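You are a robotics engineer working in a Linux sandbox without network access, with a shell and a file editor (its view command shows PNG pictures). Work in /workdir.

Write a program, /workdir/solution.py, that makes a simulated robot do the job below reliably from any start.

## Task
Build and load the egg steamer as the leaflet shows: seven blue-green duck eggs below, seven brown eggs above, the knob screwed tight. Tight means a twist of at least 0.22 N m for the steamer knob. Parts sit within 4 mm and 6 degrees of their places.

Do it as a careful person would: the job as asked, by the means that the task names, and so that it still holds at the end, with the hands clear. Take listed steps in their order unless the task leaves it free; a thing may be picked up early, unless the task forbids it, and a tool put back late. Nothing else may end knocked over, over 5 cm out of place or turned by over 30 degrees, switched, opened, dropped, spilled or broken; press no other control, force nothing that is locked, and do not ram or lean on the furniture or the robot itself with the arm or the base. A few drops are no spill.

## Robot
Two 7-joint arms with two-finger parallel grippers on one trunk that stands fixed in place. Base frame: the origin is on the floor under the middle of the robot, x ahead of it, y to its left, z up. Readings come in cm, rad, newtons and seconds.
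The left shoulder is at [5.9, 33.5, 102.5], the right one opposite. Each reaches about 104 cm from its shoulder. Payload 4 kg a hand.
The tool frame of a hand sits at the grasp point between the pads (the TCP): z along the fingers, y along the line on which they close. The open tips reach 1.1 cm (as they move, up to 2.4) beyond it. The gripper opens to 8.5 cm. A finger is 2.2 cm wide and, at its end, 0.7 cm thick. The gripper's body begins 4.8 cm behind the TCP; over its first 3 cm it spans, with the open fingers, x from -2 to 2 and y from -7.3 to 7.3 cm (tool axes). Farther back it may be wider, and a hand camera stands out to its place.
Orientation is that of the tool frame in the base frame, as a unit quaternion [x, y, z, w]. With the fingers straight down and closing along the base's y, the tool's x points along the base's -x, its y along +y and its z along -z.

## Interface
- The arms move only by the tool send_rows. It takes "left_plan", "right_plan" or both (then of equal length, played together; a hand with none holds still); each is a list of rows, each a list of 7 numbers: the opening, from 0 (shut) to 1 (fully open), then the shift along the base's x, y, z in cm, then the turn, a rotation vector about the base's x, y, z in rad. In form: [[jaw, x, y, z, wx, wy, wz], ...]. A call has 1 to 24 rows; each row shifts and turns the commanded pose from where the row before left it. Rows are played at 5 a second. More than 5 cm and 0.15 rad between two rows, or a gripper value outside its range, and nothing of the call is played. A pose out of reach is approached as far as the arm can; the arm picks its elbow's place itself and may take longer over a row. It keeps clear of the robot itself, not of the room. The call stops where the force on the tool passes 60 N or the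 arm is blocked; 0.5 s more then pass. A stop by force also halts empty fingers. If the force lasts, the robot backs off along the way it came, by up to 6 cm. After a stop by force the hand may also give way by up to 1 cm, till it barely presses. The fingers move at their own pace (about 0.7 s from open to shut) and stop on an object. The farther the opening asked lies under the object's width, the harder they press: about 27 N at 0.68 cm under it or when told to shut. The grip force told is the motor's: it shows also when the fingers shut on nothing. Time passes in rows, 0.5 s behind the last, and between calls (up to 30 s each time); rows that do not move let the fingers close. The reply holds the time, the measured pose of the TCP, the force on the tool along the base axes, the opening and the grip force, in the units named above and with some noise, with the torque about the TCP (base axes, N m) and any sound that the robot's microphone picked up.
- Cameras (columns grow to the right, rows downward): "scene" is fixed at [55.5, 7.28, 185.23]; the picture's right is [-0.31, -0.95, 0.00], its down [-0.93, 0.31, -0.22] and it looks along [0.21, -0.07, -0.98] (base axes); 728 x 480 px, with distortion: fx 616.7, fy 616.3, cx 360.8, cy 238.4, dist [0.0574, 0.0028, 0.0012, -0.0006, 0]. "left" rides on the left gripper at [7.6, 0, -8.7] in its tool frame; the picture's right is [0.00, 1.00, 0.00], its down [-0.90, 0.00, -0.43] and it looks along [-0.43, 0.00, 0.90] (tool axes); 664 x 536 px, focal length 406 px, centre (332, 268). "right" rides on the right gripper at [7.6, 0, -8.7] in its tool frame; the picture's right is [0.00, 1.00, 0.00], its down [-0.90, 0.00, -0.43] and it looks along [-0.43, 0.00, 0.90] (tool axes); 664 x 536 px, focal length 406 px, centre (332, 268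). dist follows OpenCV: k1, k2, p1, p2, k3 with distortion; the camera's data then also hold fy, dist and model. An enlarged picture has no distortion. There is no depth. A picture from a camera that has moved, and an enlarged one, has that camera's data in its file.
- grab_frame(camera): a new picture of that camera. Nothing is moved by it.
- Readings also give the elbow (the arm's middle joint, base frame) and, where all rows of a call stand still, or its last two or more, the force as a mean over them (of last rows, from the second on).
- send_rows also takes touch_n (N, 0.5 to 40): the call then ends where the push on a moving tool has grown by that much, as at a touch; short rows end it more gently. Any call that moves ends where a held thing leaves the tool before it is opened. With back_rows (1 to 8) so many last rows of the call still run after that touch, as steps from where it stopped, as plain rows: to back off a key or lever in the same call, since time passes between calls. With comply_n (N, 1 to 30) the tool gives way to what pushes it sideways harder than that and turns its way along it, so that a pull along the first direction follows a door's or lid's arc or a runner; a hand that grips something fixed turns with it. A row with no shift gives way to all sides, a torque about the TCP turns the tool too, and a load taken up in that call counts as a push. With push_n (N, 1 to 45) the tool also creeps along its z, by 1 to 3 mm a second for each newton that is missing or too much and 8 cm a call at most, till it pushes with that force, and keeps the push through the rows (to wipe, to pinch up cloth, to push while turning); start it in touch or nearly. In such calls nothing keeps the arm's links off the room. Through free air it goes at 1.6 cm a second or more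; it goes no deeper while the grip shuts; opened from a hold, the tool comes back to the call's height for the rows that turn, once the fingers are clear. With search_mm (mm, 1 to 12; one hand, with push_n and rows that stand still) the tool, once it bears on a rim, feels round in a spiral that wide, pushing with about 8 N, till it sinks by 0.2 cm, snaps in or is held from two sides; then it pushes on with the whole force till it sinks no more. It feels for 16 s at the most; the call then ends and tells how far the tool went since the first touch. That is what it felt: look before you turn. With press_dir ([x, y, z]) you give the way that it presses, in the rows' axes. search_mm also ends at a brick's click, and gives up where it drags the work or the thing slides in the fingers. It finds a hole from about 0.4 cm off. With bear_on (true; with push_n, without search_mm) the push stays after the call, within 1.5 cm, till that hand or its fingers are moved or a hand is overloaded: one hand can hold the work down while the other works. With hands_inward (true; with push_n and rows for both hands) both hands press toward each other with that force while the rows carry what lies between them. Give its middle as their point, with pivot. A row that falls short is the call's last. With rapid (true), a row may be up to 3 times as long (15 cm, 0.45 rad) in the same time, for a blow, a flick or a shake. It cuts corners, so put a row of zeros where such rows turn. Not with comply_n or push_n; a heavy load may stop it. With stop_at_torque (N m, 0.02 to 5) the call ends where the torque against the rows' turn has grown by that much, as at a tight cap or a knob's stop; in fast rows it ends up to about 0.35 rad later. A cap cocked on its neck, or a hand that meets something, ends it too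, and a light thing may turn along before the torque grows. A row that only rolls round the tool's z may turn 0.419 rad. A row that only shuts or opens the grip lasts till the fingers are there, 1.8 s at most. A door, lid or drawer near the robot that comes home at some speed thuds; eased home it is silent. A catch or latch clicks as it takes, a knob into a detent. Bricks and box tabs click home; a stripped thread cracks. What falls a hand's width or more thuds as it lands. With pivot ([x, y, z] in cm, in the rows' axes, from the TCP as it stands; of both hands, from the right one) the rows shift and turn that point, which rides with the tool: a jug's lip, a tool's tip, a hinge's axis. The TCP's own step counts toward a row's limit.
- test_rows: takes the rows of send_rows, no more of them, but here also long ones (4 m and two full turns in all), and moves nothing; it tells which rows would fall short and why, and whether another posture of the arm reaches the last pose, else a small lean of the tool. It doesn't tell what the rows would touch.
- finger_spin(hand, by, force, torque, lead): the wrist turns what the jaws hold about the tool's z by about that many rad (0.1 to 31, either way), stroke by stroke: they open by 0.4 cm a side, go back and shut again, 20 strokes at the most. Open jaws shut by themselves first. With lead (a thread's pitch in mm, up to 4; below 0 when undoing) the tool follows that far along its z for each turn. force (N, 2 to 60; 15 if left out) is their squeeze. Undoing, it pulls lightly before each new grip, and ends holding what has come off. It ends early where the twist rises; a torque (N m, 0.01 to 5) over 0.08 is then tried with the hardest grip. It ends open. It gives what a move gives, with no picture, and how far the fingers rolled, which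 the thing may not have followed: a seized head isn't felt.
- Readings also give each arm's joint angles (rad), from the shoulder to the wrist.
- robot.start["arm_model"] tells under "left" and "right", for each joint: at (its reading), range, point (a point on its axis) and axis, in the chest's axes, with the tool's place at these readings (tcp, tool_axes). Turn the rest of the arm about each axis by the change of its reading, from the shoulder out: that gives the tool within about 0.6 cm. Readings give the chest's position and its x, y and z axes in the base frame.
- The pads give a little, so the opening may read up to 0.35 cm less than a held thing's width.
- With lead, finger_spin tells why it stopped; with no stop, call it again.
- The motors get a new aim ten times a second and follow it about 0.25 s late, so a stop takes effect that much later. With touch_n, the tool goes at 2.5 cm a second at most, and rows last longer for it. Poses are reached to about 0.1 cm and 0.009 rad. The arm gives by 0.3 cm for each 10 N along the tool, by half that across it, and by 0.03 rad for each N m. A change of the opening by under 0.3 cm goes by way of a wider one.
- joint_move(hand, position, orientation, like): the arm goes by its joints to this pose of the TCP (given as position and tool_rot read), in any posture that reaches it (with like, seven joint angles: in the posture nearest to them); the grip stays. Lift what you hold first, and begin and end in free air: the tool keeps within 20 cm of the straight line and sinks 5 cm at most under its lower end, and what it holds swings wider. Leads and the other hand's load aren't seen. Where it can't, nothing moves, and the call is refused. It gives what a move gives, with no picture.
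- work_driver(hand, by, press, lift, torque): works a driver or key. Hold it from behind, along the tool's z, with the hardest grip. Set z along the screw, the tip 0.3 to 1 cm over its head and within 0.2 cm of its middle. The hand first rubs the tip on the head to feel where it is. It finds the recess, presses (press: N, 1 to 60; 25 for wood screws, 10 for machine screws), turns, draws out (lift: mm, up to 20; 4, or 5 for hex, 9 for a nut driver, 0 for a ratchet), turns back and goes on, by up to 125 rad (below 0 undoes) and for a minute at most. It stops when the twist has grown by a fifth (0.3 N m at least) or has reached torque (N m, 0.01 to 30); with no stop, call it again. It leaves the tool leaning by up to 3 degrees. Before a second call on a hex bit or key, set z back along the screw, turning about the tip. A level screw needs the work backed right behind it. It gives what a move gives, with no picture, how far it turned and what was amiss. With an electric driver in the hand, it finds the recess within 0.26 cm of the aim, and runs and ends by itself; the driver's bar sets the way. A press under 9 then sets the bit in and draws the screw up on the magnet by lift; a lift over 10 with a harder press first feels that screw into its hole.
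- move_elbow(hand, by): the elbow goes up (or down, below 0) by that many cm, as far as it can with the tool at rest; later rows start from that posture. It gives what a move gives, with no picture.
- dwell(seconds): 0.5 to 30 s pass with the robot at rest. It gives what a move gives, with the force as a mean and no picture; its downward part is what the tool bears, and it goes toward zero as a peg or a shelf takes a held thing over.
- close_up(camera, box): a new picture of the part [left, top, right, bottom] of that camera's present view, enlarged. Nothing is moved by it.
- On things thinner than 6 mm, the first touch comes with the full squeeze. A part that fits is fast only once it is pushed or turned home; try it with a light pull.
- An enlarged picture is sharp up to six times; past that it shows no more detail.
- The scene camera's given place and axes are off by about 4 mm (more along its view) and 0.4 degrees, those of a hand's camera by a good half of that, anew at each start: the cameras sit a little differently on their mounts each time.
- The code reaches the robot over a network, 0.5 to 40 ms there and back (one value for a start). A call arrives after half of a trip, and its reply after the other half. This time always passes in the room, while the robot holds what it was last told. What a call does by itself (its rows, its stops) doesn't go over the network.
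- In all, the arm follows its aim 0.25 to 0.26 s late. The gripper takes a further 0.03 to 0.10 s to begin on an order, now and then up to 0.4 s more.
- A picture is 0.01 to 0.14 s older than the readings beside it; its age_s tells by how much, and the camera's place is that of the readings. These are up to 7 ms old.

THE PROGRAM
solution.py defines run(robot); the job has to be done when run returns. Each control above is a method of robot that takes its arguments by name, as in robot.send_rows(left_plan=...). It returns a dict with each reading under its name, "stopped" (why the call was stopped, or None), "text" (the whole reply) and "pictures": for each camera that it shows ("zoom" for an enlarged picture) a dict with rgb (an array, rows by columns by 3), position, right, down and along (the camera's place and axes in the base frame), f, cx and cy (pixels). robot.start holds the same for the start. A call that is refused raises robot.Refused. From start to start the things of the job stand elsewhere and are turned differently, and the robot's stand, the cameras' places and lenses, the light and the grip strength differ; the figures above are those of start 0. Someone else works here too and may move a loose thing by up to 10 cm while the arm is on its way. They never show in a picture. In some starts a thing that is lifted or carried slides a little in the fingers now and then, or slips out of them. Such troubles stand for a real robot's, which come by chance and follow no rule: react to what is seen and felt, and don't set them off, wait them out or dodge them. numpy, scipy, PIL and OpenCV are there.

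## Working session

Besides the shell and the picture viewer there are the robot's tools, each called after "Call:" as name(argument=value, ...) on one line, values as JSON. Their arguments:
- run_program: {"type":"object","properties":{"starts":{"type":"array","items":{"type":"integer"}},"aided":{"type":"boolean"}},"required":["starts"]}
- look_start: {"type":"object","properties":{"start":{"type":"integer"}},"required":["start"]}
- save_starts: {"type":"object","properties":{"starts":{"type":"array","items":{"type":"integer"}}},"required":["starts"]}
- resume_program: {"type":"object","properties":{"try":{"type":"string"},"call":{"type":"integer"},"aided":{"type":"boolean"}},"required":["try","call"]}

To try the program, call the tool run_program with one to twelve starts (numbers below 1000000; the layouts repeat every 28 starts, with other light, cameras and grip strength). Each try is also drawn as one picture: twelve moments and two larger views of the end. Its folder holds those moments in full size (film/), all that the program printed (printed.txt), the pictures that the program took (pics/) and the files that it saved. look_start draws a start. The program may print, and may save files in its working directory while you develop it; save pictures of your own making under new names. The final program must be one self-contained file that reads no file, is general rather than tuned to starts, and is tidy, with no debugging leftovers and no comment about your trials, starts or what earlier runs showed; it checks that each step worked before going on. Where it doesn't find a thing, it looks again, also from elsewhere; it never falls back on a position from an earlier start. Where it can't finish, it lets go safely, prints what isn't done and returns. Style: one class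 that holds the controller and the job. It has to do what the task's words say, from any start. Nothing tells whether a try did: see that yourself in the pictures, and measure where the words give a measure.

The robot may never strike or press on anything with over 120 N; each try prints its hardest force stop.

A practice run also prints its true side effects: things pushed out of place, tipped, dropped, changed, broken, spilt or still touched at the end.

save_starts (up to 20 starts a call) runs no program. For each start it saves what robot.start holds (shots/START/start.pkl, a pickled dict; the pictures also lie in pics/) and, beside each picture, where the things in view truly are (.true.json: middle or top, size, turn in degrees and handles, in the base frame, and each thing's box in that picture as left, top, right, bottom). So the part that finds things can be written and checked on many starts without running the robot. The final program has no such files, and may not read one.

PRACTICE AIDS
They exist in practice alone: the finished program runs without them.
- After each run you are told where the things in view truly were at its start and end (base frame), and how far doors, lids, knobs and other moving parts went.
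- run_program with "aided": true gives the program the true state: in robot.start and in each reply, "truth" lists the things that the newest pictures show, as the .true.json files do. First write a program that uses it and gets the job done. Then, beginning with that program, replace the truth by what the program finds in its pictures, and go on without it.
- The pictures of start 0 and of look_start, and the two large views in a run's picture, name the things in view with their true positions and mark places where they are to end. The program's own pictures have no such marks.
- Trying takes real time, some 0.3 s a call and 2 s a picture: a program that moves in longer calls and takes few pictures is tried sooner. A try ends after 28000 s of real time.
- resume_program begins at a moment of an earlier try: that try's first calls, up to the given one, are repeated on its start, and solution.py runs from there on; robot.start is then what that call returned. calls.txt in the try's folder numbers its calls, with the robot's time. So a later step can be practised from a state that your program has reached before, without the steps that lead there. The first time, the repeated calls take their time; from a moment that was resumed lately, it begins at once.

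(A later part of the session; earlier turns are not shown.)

```bash
cd /workdir && wc -l src/*.py && cat src/a_geometry.py
```

```text
  365 src/a_geometry.py
  270 src/b_vision.py
  151 src/c_survey.py
  179 src/d_motion.py
  199 src/e_looking.py
  357 src/f_job.py
  110 src/z_dev.py
 1631 total
"""Builds and loads the egg steamer with two arms.

Lengths are in cm and angles in degrees, unless a name says otherwise. A pose is a pair
(position, rotation matrix). A thing has a middle and a frame whose z is its axis.
"""
from contextlib import suppress
from functools import reduce
from itertools import product
from types import SimpleNamespace

import cv2
import numpy as np
from scipy.spatial.transform import Rotation

STEPS = ('short spacer', 'plate', *['duck egg'] * 7, 'long spacer', 'plate', *['hen egg'] * 7,
         'sleeve', 'knob', 'tightening')
SIDES = {'left': 1, 'right': -1}
UP = np.array([0., 0., 1.])
UPRIGHT = np.eye(3)

# Radius and height of the round things; half length, half width and height of the flat ones.
ROUND = {'foot': (10.25, 1.4), 'rod': (.39, 18.25), 'plate': (9.81, 2.),
         'short spacer': (.94, 2.2), 'long spacer': (.94, 5.5), 'sleeve': (1.08, 4.45),
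         'knob': (1.77, 2.3), 'duck egg': (2.34, 6.), 'hen egg': (2.17, 5.6),
         'unknown': (2., 6.3)}
FLAT = {'red tray': (12.6, 6., 2.4), 'blue tray': (12.6, 6., 2.4), 'board': (10.5, 2.5, .8)}
SMALL_PARTS = ('short spacer', 'long spacer', 'sleeve', 'knob')
TABLE_HEIGHT = 74.
FOOT_FLOOR = .8
PLATE_THICKNESS, HUB_RADIUS, HOLE_RADIUS, HOLE_CIRCLE, HOLE_ANGLE = .25, 1.29, 1.88, 6.8, 360 / 7
HOLE_PLAY = 2.5
THREAD_PITCH = .125
# N m: the most that a freely running knob resists with, and what counts as tight.
RUNNING_TORQUE, TIGHT_TORQUE = .13, .22
# Height of an egg's middle over the table when it is in its tray, and over a plate that bears it.
EGG_IN_TRAY = {'duck egg': 3.83, 'hen egg': 3.45}
EGG_IN_PLATE = {'duck egg': 1.49, 'hen egg': 1.08}
EGG_WAIST = .35

# Colours as log(green / red) and log(green / blue): the table's, and the others' less the table's.
TABLE_COLOUR = (.2, .2)
COLOURS = {'table': (0, 0), 'grey': (-.2, -.12), 'duck egg': (-.07, -.1), 'brown': (-.58, .32),
           'red tray': (-.88, .07), 'blue tray': (.03, -.52)}
EGG_COLOUR = {'duck egg': 'duck egg', 'hen egg': 'brown'}
SPECK_HEIGHT = TABLE_HEIGHT + 2
MAP_STEP = .25
MAP = np.stack(np.meshgrid(np.arange(42, 116, MAP_STEP), np.arange(-70, 70, MAP_STEP),
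                           indexing='ij'), -1)

# How freely a fit may shift a thing along x, y, z (cm) and turn it about them (rad).
RESTING = np.array([1, 1, .005, .001, .001, .2])
ROCKING = np.array([1, 1, .03, .04, .04, .2])
TUMBLED = np.array([1, 1, .7, .2, .2, .2])
IN_HAND = np.array([.15, .15, .25, .03, .03, .03])
MOUNTING = np.array([.4, .4, .4, .008, .008, .008])

WRIST_BACK, UPPER_ARM, FOREARM = 31., 42.1, 31.4
ELBOW_RADIUS = 6.
# How far the arms may reach out over the table's sides, where a wall may stand.
OVERHANG = 8.
EASY_JOINTS = [0, .25, 0, 1.75, 0, 1, 0]
PARKED = {hand: np.array([38., 43 * side, 98]) for hand, side in SIDES.items()}
LOOKOUT = {hand: np.array([44., 20 * side, 120]) for hand, side in SIDES.items()}
OPEN = 8.5
HOVER = 6.


# For each kind: the angles between the fingers and its axis that suit it, the best first; how
# far the pads may reach past its axis; and how far under its width the jaws are told to shut.
GRIPS = {'short spacer': ((52, 60, 68), (1.2, .8), .8), 'long spacer': ((52, 60, 42, 68), (1.2, .8), .8),
         'sleeve': ((52, 60, 42, 68, 30), (1.2, .8), .8), 'plate': ((52,), (1.4,), .8),
         'knob': ((45, 55, 32), (1.7, 1.2), 1.), 'duck egg': ((35,), (1.5, 1.25, 1.), .5),
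         'hen egg': ((35,), (1.6, 1.25), .5)}


# ---------------------------------------------------------------- geometry

def unit(v):
    return v / np.maximum(np.linalg.norm(v, axis=-1, keepdims=True), 1e-9)


def turn(vector):
    return Rotation.from_rotvec(vector).as_matrix()


def turn_between(start, end):
    return Rotation.from_matrix(end @ start.T).as_rotvec()


def spin(angle):
    return turn(np.radians(angle) * UP)


def heading(angle):
    return np.array([np.cos(np.radians(angle)), np.sin(np.radians(angle)), 0.])


def bearing(v):
    return np.degrees(np.arctan2(v[1], v[0]))


def wrap(angle, period=360.):
    return (angle + period / 2) % period - period / 2


def apart(a, b):
    """Level distance between two points."""
    return np.hypot(a[0] - b[0], a[1] - b[1])


def tool_frame(azimuth, tilt, roll=0.):
    """Fingers leaning by tilt from straight down towards azimuth, with the camera on top."""
    return Rotation.from_euler('ZYX', [azimuth, -tilt, 180 + roll], degrees=True).as_matrix()


def tool_angles(rotation):
    return Rotation.from_matrix(rotation * [1, -1, -1]).as_euler('ZYX', degrees=True) * [1, -1, 1]


def backed(pose, distance):
    return pose[0] - distance * pose[1][:, 2], pose[1]


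def raised(pose, height):
    return pose[0] + height * UP, pose[1]


def swung(pose, pivot, angle):
    return pivot + spin(angle) @ (pose[0] - pivot), spin(angle) @ pose[1]


def arch(start, end, lift, pull, wound):
    """Poses from start to end on a way that bulges up by lift and towards the robot by pull.

    wound is roughly the azimuth at the start, counted on past a half turn.
    """
    first, last = tool_angles(start[1]), tool_angles(end[1])
    first[0] = wound + wrap(first[0] - wound)
    return [(start[0] + share * (end[0] - start[0]) + bulge * np.array([-pull, 0, lift]),
             tool_frame(*(first + share * (last - first))))
            for phase in np.linspace(0, np.pi, 25)[1:]
            for share, bulge in [((1 - np.cos(phase)) / 2, np.sin(phase))]]


def paced(path, step):
    """Poses along a path, at most step apart and closer together at both of its ends."""
    legs = [(b[0] - a[0], turn_between(a[1], b[1])) for a, b in zip(path, path[1:])]
    marks = np.cumsum([0] + [max(np.linalg.norm(shift) / step, 1e-6,
                                 np.linalg.norm(rotation) / min(.14, .07 * step))
                             for shift, rotation in legs])
    pace = np.zeros(0)
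    while pace.sum() < marks[-1]:
        k = np.arange(len(pace) + 1)
        pace = np.minimum(np.minimum(.5 + k / 2, .15 * 2. ** k[::-1]), 1)
    poses = []
    for place in np.interp(np.cumsum(pace) / pace.sum(), marks / marks[-1], range(len(path))):
        k = min(int(place), len(legs) - 1)
        poses.append((path[k][0] + (place - k) * legs[k][0],
                      turn((place - k) * legs[k][1]) @ path[k][1]))
    return poses


def strain(shoulder, pose):
    """Near 0 for a pose that is easy for the arm, 1 and more for one at its limits."""
    arm = backed(pose, WRIST_BACK)[0] - shoulder
    length = np.linalg.norm(arm)
    cosine = (FOREARM ** 2 + length ** 2 - UPPER_ARM ** 2) / (2 * FOREARM * length)
    forearm = turn(np.arccos(np.clip(cosine, -1, 1)) * unit(np.cross(UP, arm))) @ unit(arm)
    bend = np.degrees(np.arccos(np.clip(forearm @ pose[1][:, 2], -1, 1)))
    twist = min(abs(tool_angles(pose[1])[0] - bearing(arm)), 190)
    return max(((length - 50) / 22.5) ** 6, (bend / 108) ** 4, (twist / 200) ** 2)


def elbow_track(model, angles, path):
    """Where the elbow will be at each pose of a path, given like the model in the chest's frame."""
    for position, rotation in path:
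        for _ in range(3):
            points = np.array([*model['point'], model['tcp']], float)
            axes = np.vstack([unit(np.array(model['axis'])), model['tool_axes']])
            for k, angle in enumerate(np.subtract(angles, model['at'])):
                swing = turn(angle * axes[k]).T
                points[k + 1:] = points[k] + (points[k + 1:] - points[k]) @ swing
                axes[k + 1:] = axes[k + 1:] @ swing
            slopes = np.c_[np.cross(axes[:7], points[7] - points[:7]) / 100, axes[:7]]
            error = np.r_[(position - points[7]) / 100, turn_between(axes[7:].T, rotation)]
            angles = angles + slopes @ np.linalg.solve(slopes.T @ slopes + 4e-4 * np.eye(6), error)
        yield points[3]


# ---------------------------------------------------------------- things

def make_thing(kind, middle, frame=UPRIGHT):
    size = ROUND.get(kind) or FLAT[kind]
    return SimpleNamespace(kind=kind, middle=np.array(middle, float), frame=frame,
                           radius=size[0], height=size[-1], eggs={}, score=0.)


def changed(original, **changes):
    return SimpleNamespace(**{**vars(original), **changes})


def moved(thing, x):
    return changed(thing, middle=thing.middle + x[:3], frame=turn(x[3:]) @ thing.frame)


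def along(thing, height):
    """The point of a thing's axis at that height over its middle."""
    return thing.middle + height * thing.frame[:, 2]


def bottom(thing):
    return along(thing, -thing.height / 2)[2]


def top(thing):
    return along(thing, thing.height / 2)[2]


def flipped(thing):
    return changed(thing, frame=thing.frame * [1, -1, -1])


def is_lying(thing):
    return abs(thing.frame[2, 2]) < .7


def resting(kind, point, lean=0., towards=0., floor=0.):
    """A round thing that stands, leans or lies on the table, or on a floor that high over it."""
    radius, height = ROUND[kind]
    frame = spin(towards) @ turn([0, np.radians(lean), 0])
    rise = height / 2 * abs(frame[2, 2]) + radius * abs(frame[2, 0])
    return make_thing(kind, (*point[:2], TABLE_HEIGHT + floor + rise), frame)


def hole(plate, index):
    return (along(plate, PLATE_THICKNESS - plate.height / 2)
            + HOLE_CIRCLE * plate.frame @ heading(index * HOLE_ANGLE))


def egg_in(plate, index, kind):
    middle = hole(plate, index) + EGG_IN_PLATE[kind] * plate.frame[:, 2]
    return make_thing(kind, middle, plate.frame)


def eggs_of(plate):
    return [egg_in(plate, index, kind) for index, kind in plate.eggs.items()]


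def solids(thing):
    """A thing as cylinders and boxes: (middle, half sizes, rounding of the edges)."""
    half = thing.height / 2
    if thing.kind == 'plate':
        return [(along(thing, PLATE_THICKNESS / 2 - half), (thing.radius, PLATE_THICKNESS / 2), 0),
                (thing.middle, (HUB_RADIUS, half), 0)]
    if thing.kind == 'foot':
        rim = [(thing.middle + 9.9 * heading(a), (.5, half), 0) for a in range(90, 271, 15)]
        return [(along(thing, FOOT_FLOOR / 2 - half), (thing.radius, FOOT_FLOOR / 2), 0), *rim]
    if thing.kind in FLAT:
        pegs = [(along(thing, .95) + x * thing.frame[:, 0], (.35, .55), 0)
                for x in (-7.5, -2.5, 2.5, 7.5) if thing.kind == 'board']
        return [(thing.middle, (*FLAT[thing.kind][:2], half), 0), *pegs]
    return [(thing.middle, (thing.radius, half), thing.radius if thing.kind in EGG_IN_TRAY else 0)]


def gaps(balls, thing):
    """Distance of each ball (x, y, z, radius) from a thing."""
    result = np.inf
    for middle, sizes, rounding in solids(thing):
        local = np.abs((balls[..., :3] - middle) @ thing.frame)
        if len(sizes) == 2:
            local = np.stack([np.hypot(local[..., 0], local[..., 1]), local[..., 2]], -1)
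        beyond = local - sizes + rounding
        result = np.minimum(result, np.linalg.norm(np.maximum(beyond, 0), axis=-1)
                            + np.minimum(beyond.max(-1), 0) - rounding)
    return result - balls[..., 3]


def chain(start, end, radius, count):
    return np.c_[np.linspace(start, end, count), np.full(count, radius)]


def balls_of(thing):
    """Balls (x, y, z, radius) that roughly fill a thing."""
    if thing.radius > 9:
        radius = thing.height / 2 if thing.kind in FLAT else .7
        spots = np.array([[x, y, radius - thing.height / 2]
                          for x, y in product(np.arange(-12, 12.1, 1.2), repeat=2)])
        balls = np.c_[thing.middle + spots @ thing.frame.T, np.full(len(spots), radius)]
        if thing.kind in FLAT:
            return balls[(np.abs(spots) < np.array(FLAT[thing.kind]) - [.5, .5, 0]).all(1)]
        return balls[np.hypot(*spots.T[:2]) < thing.radius - .4]
    span = max(thing.height / 2 - thing.radius, 0)
    return chain(along(thing, -span), along(thing, span), thing.radius,
                 2 + int(2 * span / thing.radius))


def finger_tip(width):
    return np.sqrt(5.7 ** 2 - (width / 2 - .5) ** 2) - 3.3


def hand_balls(width):
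    """Balls that cover the gripper, its camera and the wrist, in the tool frame."""
    y, z = width / 2, finger_tip(width)
    links = [((y + .35, z - .35), (y + .35, z - 3.4), .38, 6, (-.75, 0, .75)),
             ((y + .9, z - 1.05), (y + .9, z - 3.75), .42, 5, (-.35, .35)),
             ((1.3, -7.9), (y + .8, z - 4.3), .7, 6, (-1.3, 0, 1.3)),
             ((y + 1.7, z - 4.6), (y + 2.6, z - 5.1), .8, 2, (-.7, .7)),
             ((y + 2.6, z - 5.1), (6.3, -7.8), .9, 4, (-.6, .6)),
             ((5.2, -8.4), (4, -8.6), 1.2, 2, (0,)),
             ((0, -6.9), (2, -8.6), 2.2, 2, (0,)),
             ((.5, -9.8), (.5, -11.3), 1.9, 2, (-3.9,)),
             ((0, -15.5), (2.5, -15.5), 2.4, 2, (6,))]
    return np.vstack([chain((x, side * a[0], a[1]), (x, side * b[0], b[1]), radius, count)
                      for a, b, radius, count, xs in links for x in xs for side in (1, -1)]
                     + [chain((0, 0, -17), (0, 0, -WRIST_BACK), 5, 5),
                        [[0, 0, -13.5, 4.3], [8.2, 0, -10, 2.1], [5.5, 0, -12, .9]]])


def at_poses(balls, poses):
    """Balls given in the tool frame, at each of the poses."""
    return np.vstack([np.c_[p + balls[:, :3] @ r.T, balls[:, 3]] for p, r in poses])


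def grip_width(thing):
    return 2 * (HUB_RADIUS if thing.kind == 'plate' else thing.radius)


def gripped(thing, tilt, depth):
    """The thing in the tool frame, held with its axis at tilt to the fingers.

    The pads' leading corners reach past its axis by depth, and their lower corners stay
    above whatever it will come to rest on.
    """
    sine, cosine = np.sin(np.radians(tilt)), np.cos(np.radians(tilt))
    axis, forward = np.array([sine, 0, -cosine]), np.array([cosine, 0, sine])
    slant = np.clip(depth * (cosine ** 2 - sine ** 2) / max(2 * sine * cosine, .01), -1, .9)
    if thing.kind in EGG_IN_TRAY:
        level = thing.height / 2 + EGG_WAIST
        slant = min(slant, EGG_WAIST + EGG_IN_PLATE[thing.kind] - .3 - 2.2 * sine)
    else:
        floor = PLATE_THICKNESS + .05 if thing.kind == 'plate' else 0
        level = max(thing.height - 1.2, floor + .25 + 2.2 * sine + slant)
    pinch = [1.1, 0, finger_tip(grip_width(thing))] - depth * forward + slant * axis
    return changed(thing, middle=pinch - (level - thing.height / 2) * axis,
                   frame=np.c_[forward, np.cross(axis, forward), axis])


def holding_pose(hold, middle, forward, axis=UP):
    """The tool's pose that brings a held thing to middle and axis, leaning towards forward."""
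    own_axis = hold.frame[:, 2]
    own_forward = unit(np.cross(own_axis, [0, 1, 0]))
    forward = unit(forward - (forward @ axis) * axis)
    rotation = (np.c_[forward, np.cross(axis, forward), axis]
                @ np.c_[own_forward, np.cross(own_axis, own_forward), own_axis].T)
    return middle - rotation @ hold.middle, rotation


def in_room(hold, pose):
    return changed(hold, middle=pose[0] + pose[1] @ hold.middle, frame=pose[1] @ hold.frame)


def in_tool(thing, pose):
    return changed(thing, middle=(thing.middle - pose[0]) @ pose[1], frame=pose[1].T @ thing.frame)
```

```bash
cd /workdir && cat src/b_vision.py
```

```text
# ---------------------------------------------------------------- outlines
# An outline is an array of points, each with its tangent and a flag for being in sight.

def circle(middle, axis, radius, eye, count, facing=(-2, 2)):
    """facing bounds the cosine between a visible point's radius and the way to the eye."""
    near = unit(eye - middle - ((eye - middle) @ axis) * axis + [1e-6, 2e-6, 0])
    angle = np.linspace(0, 2 * np.pi, count, endpoint=False)[:, None]
    spoke = np.cos(angle) * near + np.sin(angle) * np.cross(axis, near)
    seen = (facing[0] < np.cos(angle)) & (np.cos(angle) < facing[1])
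    return np.hstack([middle + radius * spoke, np.cross(axis, spoke), seen])


def flanks(thing, radius, low, high, eye, count, seen=True):
    axis = thing.frame[:, 2]
    across = eye - thing.middle - ((eye - thing.middle) @ axis) * axis
    near, cosine = unit(across), min(radius / (np.linalg.norm(across) + 1e-9), 1)
    side = np.sqrt(1 - cosine ** 2) * np.cross(axis, near)
    spine = np.linspace(along(thing, low), along(thing, high), count + 2)[1:-1]
    points = np.vstack([spine + radius * (cosine * near + sign * side) for sign in (1, -1)])
    return np.c_[points, np.tile([*axis, seen and cosine < .8], (2 * count, 1))]


def drum(thing, radius, low, high, eye, top_radius=None, bore=None):
    """Outline of a cylinder, with the mouth of its bore."""
    axis = thing.frame[:, 2]
    across = np.linalg.norm(np.cross(eye - thing.middle, axis))
    slope = unit(eye - thing.middle) @ axis
    parts = [flanks(thing, radius, low, high, eye, 2 + int(2.5 * (high - low)))]
    for height, sign, rim in ((high, 1, top_radius or radius), (low, -1, radius)):
        middle = along(thing, height)
        faces = sign * unit(eye - middle) @ axis > .12
        parts.append(circle(middle, axis, rim, eye, 32, (-2 if faces else rim / across + .15, 2)))
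        if bore:
            parts.append(circle(middle, axis, bore, eye, 18, (-2 if sign * slope > .3 else 2, 2)))
    return np.vstack(parts)


def egg_outline(egg, eye):
    axis = egg.frame[:, 2]
    level = -np.cos(np.linspace(0, np.pi, 41))
    radii = .99 * egg.radius * np.sqrt(1 - level ** 2) * (1 + .13 * level)
    heights = level * egg.height / 2
    slopes = np.arctan2(-np.gradient(radii), np.gradient(heights))
    ring = circle(egg.middle, unit(egg.middle - eye), 1, egg.middle + [.1, 1, 0], 48)
    normals = ring[:, :3] - egg.middle
    for _ in range(3):
        slope = np.arcsin(np.clip(normals @ axis, -1, 1))
        points = (egg.middle + np.outer(np.interp(slope, slopes, heights), axis)
                  + np.interp(slope, slopes, radii)[:, None]
                  * unit(normals - np.outer(normals @ axis, axis)))
        rays = unit(points - eye)
        normals = unit(normals - (normals * rays).sum(1, keepdims=True) * rays)
    above_seat = (points - egg.middle)[:, 2] > (-egg.height if is_lying(egg) else -1)
    return np.c_[points, np.cross(normals, rays), above_seat]


def outline(thing, eye):
    axis, half = thing.frame[:, 2], thing.height / 2
    if thing.kind in EGG_IN_TRAY:
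        return egg_outline(thing, eye)
    if thing.kind in FLAT:
        corners = np.array([[1, 1, 0], [-1, 1, 0], [-1, -1, 0], [1, -1, 0]]) * FLAT[thing.kind]
        corners = along(thing, half) + corners @ thing.frame.T
        return np.vstack([np.c_[np.linspace(a, b, 18)[1:-1], np.tile([*unit(b - a), 1], (16, 1))]
                          for a, b in zip(corners, np.roll(corners, 1, 0))])
    if thing.kind == 'foot':
        return circle(along(thing, half), axis, thing.radius, eye, 90)
    if thing.kind == 'rod':
        return np.vstack([circle(along(thing, half - .1), axis, thing.radius, eye, 32, (-2, 0)),
                          circle(along(thing, half), axis, .28, eye, 12, (0, 2)),
                          flanks(thing, thing.radius, half - 1.2, half - .1, eye, 6)])
    if thing.kind == 'plate':
        across = np.linalg.norm(np.cross(eye - thing.middle, axis))
        rim = circle(along(thing, PLATE_THICKNESS - half), axis, thing.radius, eye, 90,
                     (-2, .25 + thing.radius / across))
        return np.vstack([rim] + [egg_outline(egg, eye)[::2] for egg in eggs_of(thing)]
                         + [circle(hole(thing, k), axis, HOLE_RADIUS, eye, 30, (-.3, 2))
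                            for k in range(7) if k not in thing.eggs])
    if thing.kind == 'knob':
        from_side = unit(eye - thing.middle) @ axis < .3
        return np.vstack([drum(thing, thing.radius, .5 - half, half - .28, eye, top_radius=1.72),
                          flanks(thing, 1., -half, .5 - half, eye, 3, from_side)])
    return drum(thing, thing.radius - .02, -half, half, eye, bore=.49)


# ---------------------------------------------------------------- pictures

def make_view(picture, blockers=np.zeros((0, 4))):
    axes = np.c_[picture['right'], picture['down'], picture['along']]
    rgb = picture['rgb'].astype('f4')
    return SimpleNamespace(
        rgb=rgb, shade=cv2.GaussianBlur(np.log(rgb + 25), (0, 0), .8), fields={},
        eye=np.array(picture['position'], float), axes=Rotation.from_matrix(axes).as_matrix(),
        focus=picture['f'], centre=np.array([picture['cx'], picture['cy']]) - .5,
        size=np.array(rgb.shape[1::-1]), blockers=blockers, heeded=np.ones(rgb.shape[:2], 'u1'))


def carried(view, pose):
    """A view given in the tool frame, with the tool at that pose."""
    return changed(view, eye=pose[0] + pose[1] @ view.eye, axes=pose[1] @ view.axes,
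                   blockers=at_poses(view.blockers, [pose]))


def remounted(view, x):
    return changed(view, eye=view.eye + view.axes @ x[:3], axes=view.axes @ turn(x[3:]))


def wiped(view, thing):
    """The view without the edges of a thing and those right beside it."""
    hull = cv2.convexHull(np.rint(project(view, outline(thing, view.eye)[:, :3])).astype('i4'))
    heeded = cv2.fillConvexPoly(view.heeded.copy(), hull, 0)
    cv2.polylines(heeded, [hull], True, 0, 1 + int(.4 * pixels_per_cm(view, thing.middle)))
    return changed(view, heeded=heeded, fields={})


def project(view, points):
    local = (points - view.eye) @ view.axes
    return view.centre + view.focus * local[..., :2] / np.maximum(local[..., 2:], .5)


def at_height(view, points, height):
    """Where the lines of sight through the points pass that height."""
    return view.eye + (points - view.eye) * (height - view.eye[2]) / (points - view.eye)[..., 2:]


def laid(thing, view):
    """The thing lying on the table, on the line of sight through its middle."""
    return changed(thing, middle=at_height(view, thing.middle, TABLE_HEIGHT + thing.radius),
                   frame=turn([0, np.pi / 2, 0]))


def pixels_per_cm(view, point):
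    return view.focus / max((point - view.eye) @ view.axes[:, 2], 1)


def hidden(eye, points, balls):
    """Which of the points have one of the balls between them and the eye."""
    middles = balls[:, :3] - eye
    distances = np.linalg.norm(middles, axis=1)
    ahead = unit(points - eye) @ middles.T
    return ((distances ** 2 - ahead ** 2 < (balls[:, 3] + .08) ** 2) & (ahead > 0)
            & (ahead < np.linalg.norm(points - eye, axis=1)[:, None])
            & (distances > balls[:, 3] + 1)).any(1)


def in_sight(view, points):
    pixels = project(view, points)
    framed = ((pixels > 3) & (pixels < view.size - 4)).all(1)
    return framed & ~hidden(view.eye, points, view.blockers)


def sample(image, pixels):
    pixels = pixels.astype('f4')
    return cv2.remap(image, pixels[..., 0], pixels[..., 1], cv2.INTER_LINEAR,
                     borderMode=cv2.BORDER_REPLICATE)


def traced(view, thing):
    """A thing's outline in a view: its points, their pixels, tangents there and visibility."""
    line = outline(thing, view.eye)
    points = line[:, :3]
    pixels = project(view, points)
    tangents = unit(project(view, points + .01 * line[:, 3:6]) - pixels)
    seen = (line[:, 6] > 0) & in_sight(view, points)
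    enough = seen.sum() > (.4 if thing.radius < 2 else .15) * line[:, 6].sum()
    return points, pixels, tangents, seen & enough


def edge_field(view, blur):
    """Per pixel, twice the direction of the edge as a complex number of length up to 1."""
    blur = round(max(blur, .8), 1)
    if blur not in view.fields:
        smooth = cv2.GaussianBlur(view.shade, (0, 0), blur)
        slope = np.gradient(smooth, axis=1) + 1j * np.gradient(smooth, axis=0)
        weak = .04 / np.hypot(blur, .8)
        field = view.heeded * (slope ** 2).sum(2) / ((np.abs(slope) ** 2).sum(2) + weak ** 2)
        view.fields[blur] = np.pad(field[1:-1, 1:-1], 1)
    return view.fields[blur]


def agreement(view, thing, blur, shifts=np.zeros((1, 3))):
    """How well the picture's edges follow the outline, from -1 to 1, for each shift of it."""
    points, _, tangents, seen = traced(view, thing)
    if not seen.any():
        return np.zeros(len(shifts))
    field = edge_field(view, blur * pixels_per_cm(view, thing.middle))
    pixels = np.rint(np.clip(project(view, points[seen] + shifts[:, None]), 0, view.size - 1))
    found = field[pixels[..., 1].astype(int), pixels[..., 0].astype(int)]
    return -(found * (tangents[seen, 0] - 1j * tangents[seen, 1]) ** 2).real.mean(1)


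def nearest_edges(view, thing, reach):
    """For each point of an outline: the edge beside it, its normal per cm, and a weight."""
    _, pixels, tangents, seen = traced(view, thing)
    normals = tangents[:, ::-1] * [1, -1]
    scale = pixels_per_cm(view, thing.middle)
    reach = max(reach * scale, 1.5)
    steps = np.arange(-np.ceil(reach) - 2, np.ceil(reach) + 2.1, .5)
    across = pixels[:, None] + steps[:, None] * normals[:, None]
    profile = sum(sample(view.shade, across + k * tangents[:, None]) for k in (-1.5, 0, 1.5)) / 3
    slope = np.linalg.norm(profile[:, 2:] - profile[:, :-2], axis=2)
    before, here, after, steps = slope[:, :-2], slope[:, 1:-1], slope[:, 2:], steps[2:-2]
    merit = np.sqrt(here) * (here >= np.maximum(before, after)) * np.exp(-(steps / reach) ** 2 / 2)
    best = np.arange(len(merit)), merit.argmax(1)
    before, here, after = before[best], here[best], after[best]
    offset = steps[best[1]] + np.clip(
        (before - after) / np.minimum(before - 2 * here + after, -1e-9), -1, 1) / 4
    weights = seen * here ** 2 / (here ** 2 + .02 ** 2) * min(scale / 20, 1) ** 2
    return pixels + offset[:, None] * normals, normals / scale, weights


def fit(scene, freedom, reaches):
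    """The parameters x for which the outlines of scene(x), pairs of view and thing, fit best."""
    x = np.zeros(len(freedom))
    for reach in reaches:
        edges, normals, weights = map(np.concatenate, zip(
            *(nearest_edges(view, thing, reach) for view, thing in scene(x))))

        def misfit(trial):
            pixels = np.vstack([project(view, outline(thing, view.eye)[:, :3])
                                for view, thing in scene(trial)])
            return ((pixels - edges) * normals).sum(1)

        error = misfit(x)
        slopes = np.array([misfit(x + 1e-4 * e) - error for e in np.eye(len(x))]).T / 1e-4
        step = np.zeros(len(x))
        for _ in range(6):
            trust = weights / (1 + ((error + slopes @ step) / (reach / 3)) ** 2) / .08 ** 2
            step = -np.linalg.solve((slopes.T * trust) @ slopes + np.diag(freedom ** -2.),
                                    slopes.T @ (trust * error) + x / freedom ** 2)
        x += step
    return x


def fitted(thing, views, freedom, reaches):
    """The thing where its outline fits the views best, with the fit's score."""
    found = moved(thing, fit(lambda x: [(view, moved(thing, x)) for view in views], freedom, reaches))
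    return changed(found, score=np.mean([agreement(view, found, .035) for view in views]))


def best_of(things):
    return max(things, key=lambda thing: thing.score)


def peaks(values, points, least, spacing):
    """The points of the highest values, no two of them nearer than spacing."""
    values, points, found = values.flatten(), points.reshape(-1, 3), []
    while values.max() > least and len(found) < 20:
        found.append(points[values.argmax()])
        values[np.linalg.norm(points - found[-1], axis=1) < spacing] = least
    return found


def locate(thing, view, span, spins=(0,), freedom=RESTING):
    """The thing where its outline fits the view best within span, with the fit's score."""
    step = np.clip(span / 10, .07, .25 if thing.radius > 2 else .14)
    grid = np.array([[x, y, 0] for x, y in product(np.arange(-span, span + .01, step), repeat=2)])
    turned = [changed(thing, frame=spin(angle) @ thing.frame) for angle in spins]
    scores = (np.array([agreement(view, trial, .8 * step, grid) for trial in turned])
              - .03 * np.linalg.norm(grid, axis=1) / span)

    def refined(shift):
        best = scores[:, (grid == shift).all(1)].argmax()
        rough = changed(turned[best], middle=thing.middle + shift)
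        return fitted(rough, [view], freedom, [max(2.5 * step, .25), max(1.2 * step, .15), .1])

    shifts = peaks(scores.max(0), grid, scores.max() - .15, .45)[:6]
    return best_of(map(refined, shifts))
```

```bash
cd /workdir && cat src/c_survey.py
```

```text
# ---------------------------------------------------------------- searching a whole picture

def tints(view, points):
    """Colour (see COLOURS) and log brightness at each point of a grid or list of points."""
    image = cv2.GaussianBlur(np.log(view.rgb + 6), (0, 0), .7)
    red, green, blue = np.moveaxis(sample(image, np.atleast_3d(project(view, points).T).T), -1, 0)
    return np.stack([green - red, green - blue, green], -1)


def map_at(height):
    return np.dstack([MAP, np.full(MAP.shape[:2], height)])


def colour_masks(view, height):
    """For each of COLOURS, the cells of MAP that show it if taken to lie at that height."""
    points = map_at(height)
    seen = np.array([in_sight(view, row[::2]) for row in points[::2]]).repeat(2, 0).repeat(2, 1)
    tint, table = tints(view, points), np.r_[TABLE_COLOUR, 0]
    for tolerance in (.2, .1):
        table = np.median(tint[seen & (np.hypot(*(tint - table).T[:2]).T < tolerance)], 0)
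    tint -= table
    nearest = np.linalg.norm(tint[..., None, :2] - list(COLOURS.values()), axis=-1).argmin(-1)
    masks = {name: seen & (nearest == k) for k, name in enumerate(COLOURS)}
    masks['table'] &= tint[..., 2] > -.55
    masks['duck egg'] &= tint[..., 2] > .05
    masks['grey'] &= (tint[..., 2] > .05) | (tint[..., 2] < -.4)
    return masks


def depth_in(mask):
    """How far each cell of a mask over MAP lies from the mask's edge."""
    return MAP_STEP * cv2.distanceTransform(mask.astype('u1'), cv2.DIST_L2, 5)


def patches(mask):
    """The connected patches of a mask over MAP as lists of points, the largest first."""
    count, labels = cv2.connectedComponents(mask.astype('u1'))
    return sorted((MAP[labels == k] for k in range(1, count)), key=len, reverse=True)


def covered(points):
    """The cells of MAP inside the convex hull of the points."""
    cells = np.rint((points[:, :2] - MAP[0, 0]) / MAP_STEP).astype('i4')[:, ::-1]
    return cv2.fillConvexPoly(np.zeros(MAP.shape[:2], 'u1'), cv2.convexHull(cells.copy()), 1) > 0


def find_discs(view, disc):
    """All places where a foot or a plate like this one shows, the best first."""
    middle = at_height(view, view.eye + view.axes[:, 2], disc.middle[2])
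    rim = changed(disc, kind='foot', middle=middle)
    if disc.kind == 'plate':
        rim.height = 2 * PLATE_THICKNESS - disc.height
    grid = map_at(middle[2])[::3, ::3]
    bare = changed(view, blockers=view.blockers[:0])
    scores = np.array([agreement(bare, rim, .5, row - middle) for row in grid])
    spins = range(-24, 25, 6) if disc.kind == 'plate' else (0,)
    found = [locate(changed(disc, middle=point), view, 1.5, spins)
             for point in peaks(scores, grid, .3, 6)[:5]]
    return sorted(found, key=lambda thing: -thing.score)


def find_plates(view):
    """The loose plates in a view, also those that lie askew."""
    plates = []
    for flat in find_discs(view, resting('plate', (0, 0))):
        if flat.score < .75:
            flat = best_of([flat, *(fitted(changed(flat, frame=spin(angle) @ flat.frame), [view], TUMBLED,
                                           [1.5, 1.2, .9, .6, .4, .25, .15, .1]) for angle in (0, 17, -17))])
        plates.append(flat)
    return [plate for plate in plates if plate.score > .6 and is_framed(view, plate)]


def is_framed(view, thing):
    return in_sight(view, outline(thing, view.eye)[:, :3]).mean() > .8


def find_flat(view, kind, mask):
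    """The tray or board that the largest patch of the mask belongs to, as a list of one or none."""
    for patch in patches(mask)[:1]:
        middle, sides, angle = cv2.minAreaRect(patch.astype('f4'))
        rough = make_thing(kind, (*middle, TABLE_HEIGHT + FLAT[kind][2] / 2),
                           spin(angle + 90 * (sides[1] > sides[0])))
        if max(sides) > 1.5 * FLAT[kind][0] and is_framed(view, rough):
            return [locate(rough, view, 2, (0, -3, 3))]
    return []


def find_eggs(view, kind, mask, trays):
    """The eggs that show in the mask: standing in a tray, or else lying on the table."""
    eggs = []
    for point in peaks(depth_in(mask), map_at(TABLE_HEIGHT + EGG_IN_TRAY[kind]), 1.1, 3.5):
        egg = make_thing(kind, point)
        if any(gaps(np.r_[point, 0], tray) < 2.5 for tray in trays):
            eggs.append(locate(egg, view, 1))
        else:
            eggs.append(locate(laid(egg, view), view, 1.5, range(0, 360, 30)))
    return [egg for egg in eggs if egg.score > .72 and is_framed(view, egg)]


def table_top(masks):
    """The cells of MAP that belong to the table, with all that stands on it."""
    cells = MAP[depth_in(masks['table']) > 2]
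    return depth_in(~covered(cells)) < 1.7 if len(cells) else np.zeros_like(masks['table'])


def find_specks(view, known):
    """The points where something small, grey or black shows that isn't among the known things."""
    masks = colour_masks(view, SPECK_HEIGHT)
    grey = masks['grey'] & table_top(masks)
    for thing in known:
        if thing.kind not in ('board', 'unknown'):
            points = outline(thing, view.eye)[:, :3]
            points = np.vstack([points, np.c_[points[:, :2], np.full(len(points), bottom(thing))]])
            grey &= depth_in(~covered(at_height(view, points, SPECK_HEIGHT))) > .3
    for patch in patches(depth_in(~grey) < .6):
        if len(patch) * MAP_STEP ** 2 > 90:
            grey &= depth_in(~covered(patch)) > 1
    share = cv2.GaussianBlur(grey.astype('f4'), (0, 0), .6 / MAP_STEP)
    return peaks(share, map_at(SPECK_HEIGHT), .17, 2.5)


def readings_of(view, point, kinds):
    """What a speck near a point may be: these kinds of part, standing, leaning or lying."""
    found = []
    for kind in kinds:
        attitudes = ((0, (0,)), (25, range(0, 360, 40)),
                     (90, range(0, 360, 15) if kind == 'knob' else range(0, 180, 9)))
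        found += [locate(resting(kind, point, lean, floor=.3), view, 3.6, spins)
                  for lean, spins in attitudes]
    return sorted((part for part in found if part.score > .35), key=lambda part: -part.score)


def triangulated(part, views):
    """A part that the first view shows, at the distance and the lean that fit the second too."""
    ray = unit(part.middle - views[0].eye)
    shifts = np.arange(-3, 2, .1)[:, None] * ray
    hinge = unit(np.cross(ray, part.frame[:, 2]))
    tipped = [changed(part, frame=turn(angle * hinge) @ part.frame) for angle in np.linspace(-.3, .3, 5)]
    scores = np.array([agreement(views[0], trial, .1) + agreement(views[1], trial, .1, shifts)
                       for trial in tipped])
    which, where = np.unravel_index(scores.argmax(), scores.shape)
    found = fitted(changed(tipped[which], middle=part.middle + shifts[where]), views, TUMBLED, [.3, .2, .15, .1])
    for floor in (0, FLAT['board'][2]):
        level = resting(part.kind, found.middle, 90 * is_lying(found), bearing(found.frame[:, 2]), floor)
        if abs(level.middle[2] - found.middle[2]) < .35:
            level = fitted(level, views, RESTING, [.2, .1])
            if level.score > found.score - .05:
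                return changed(level, score=max(level.score, found.score))
    return found
```

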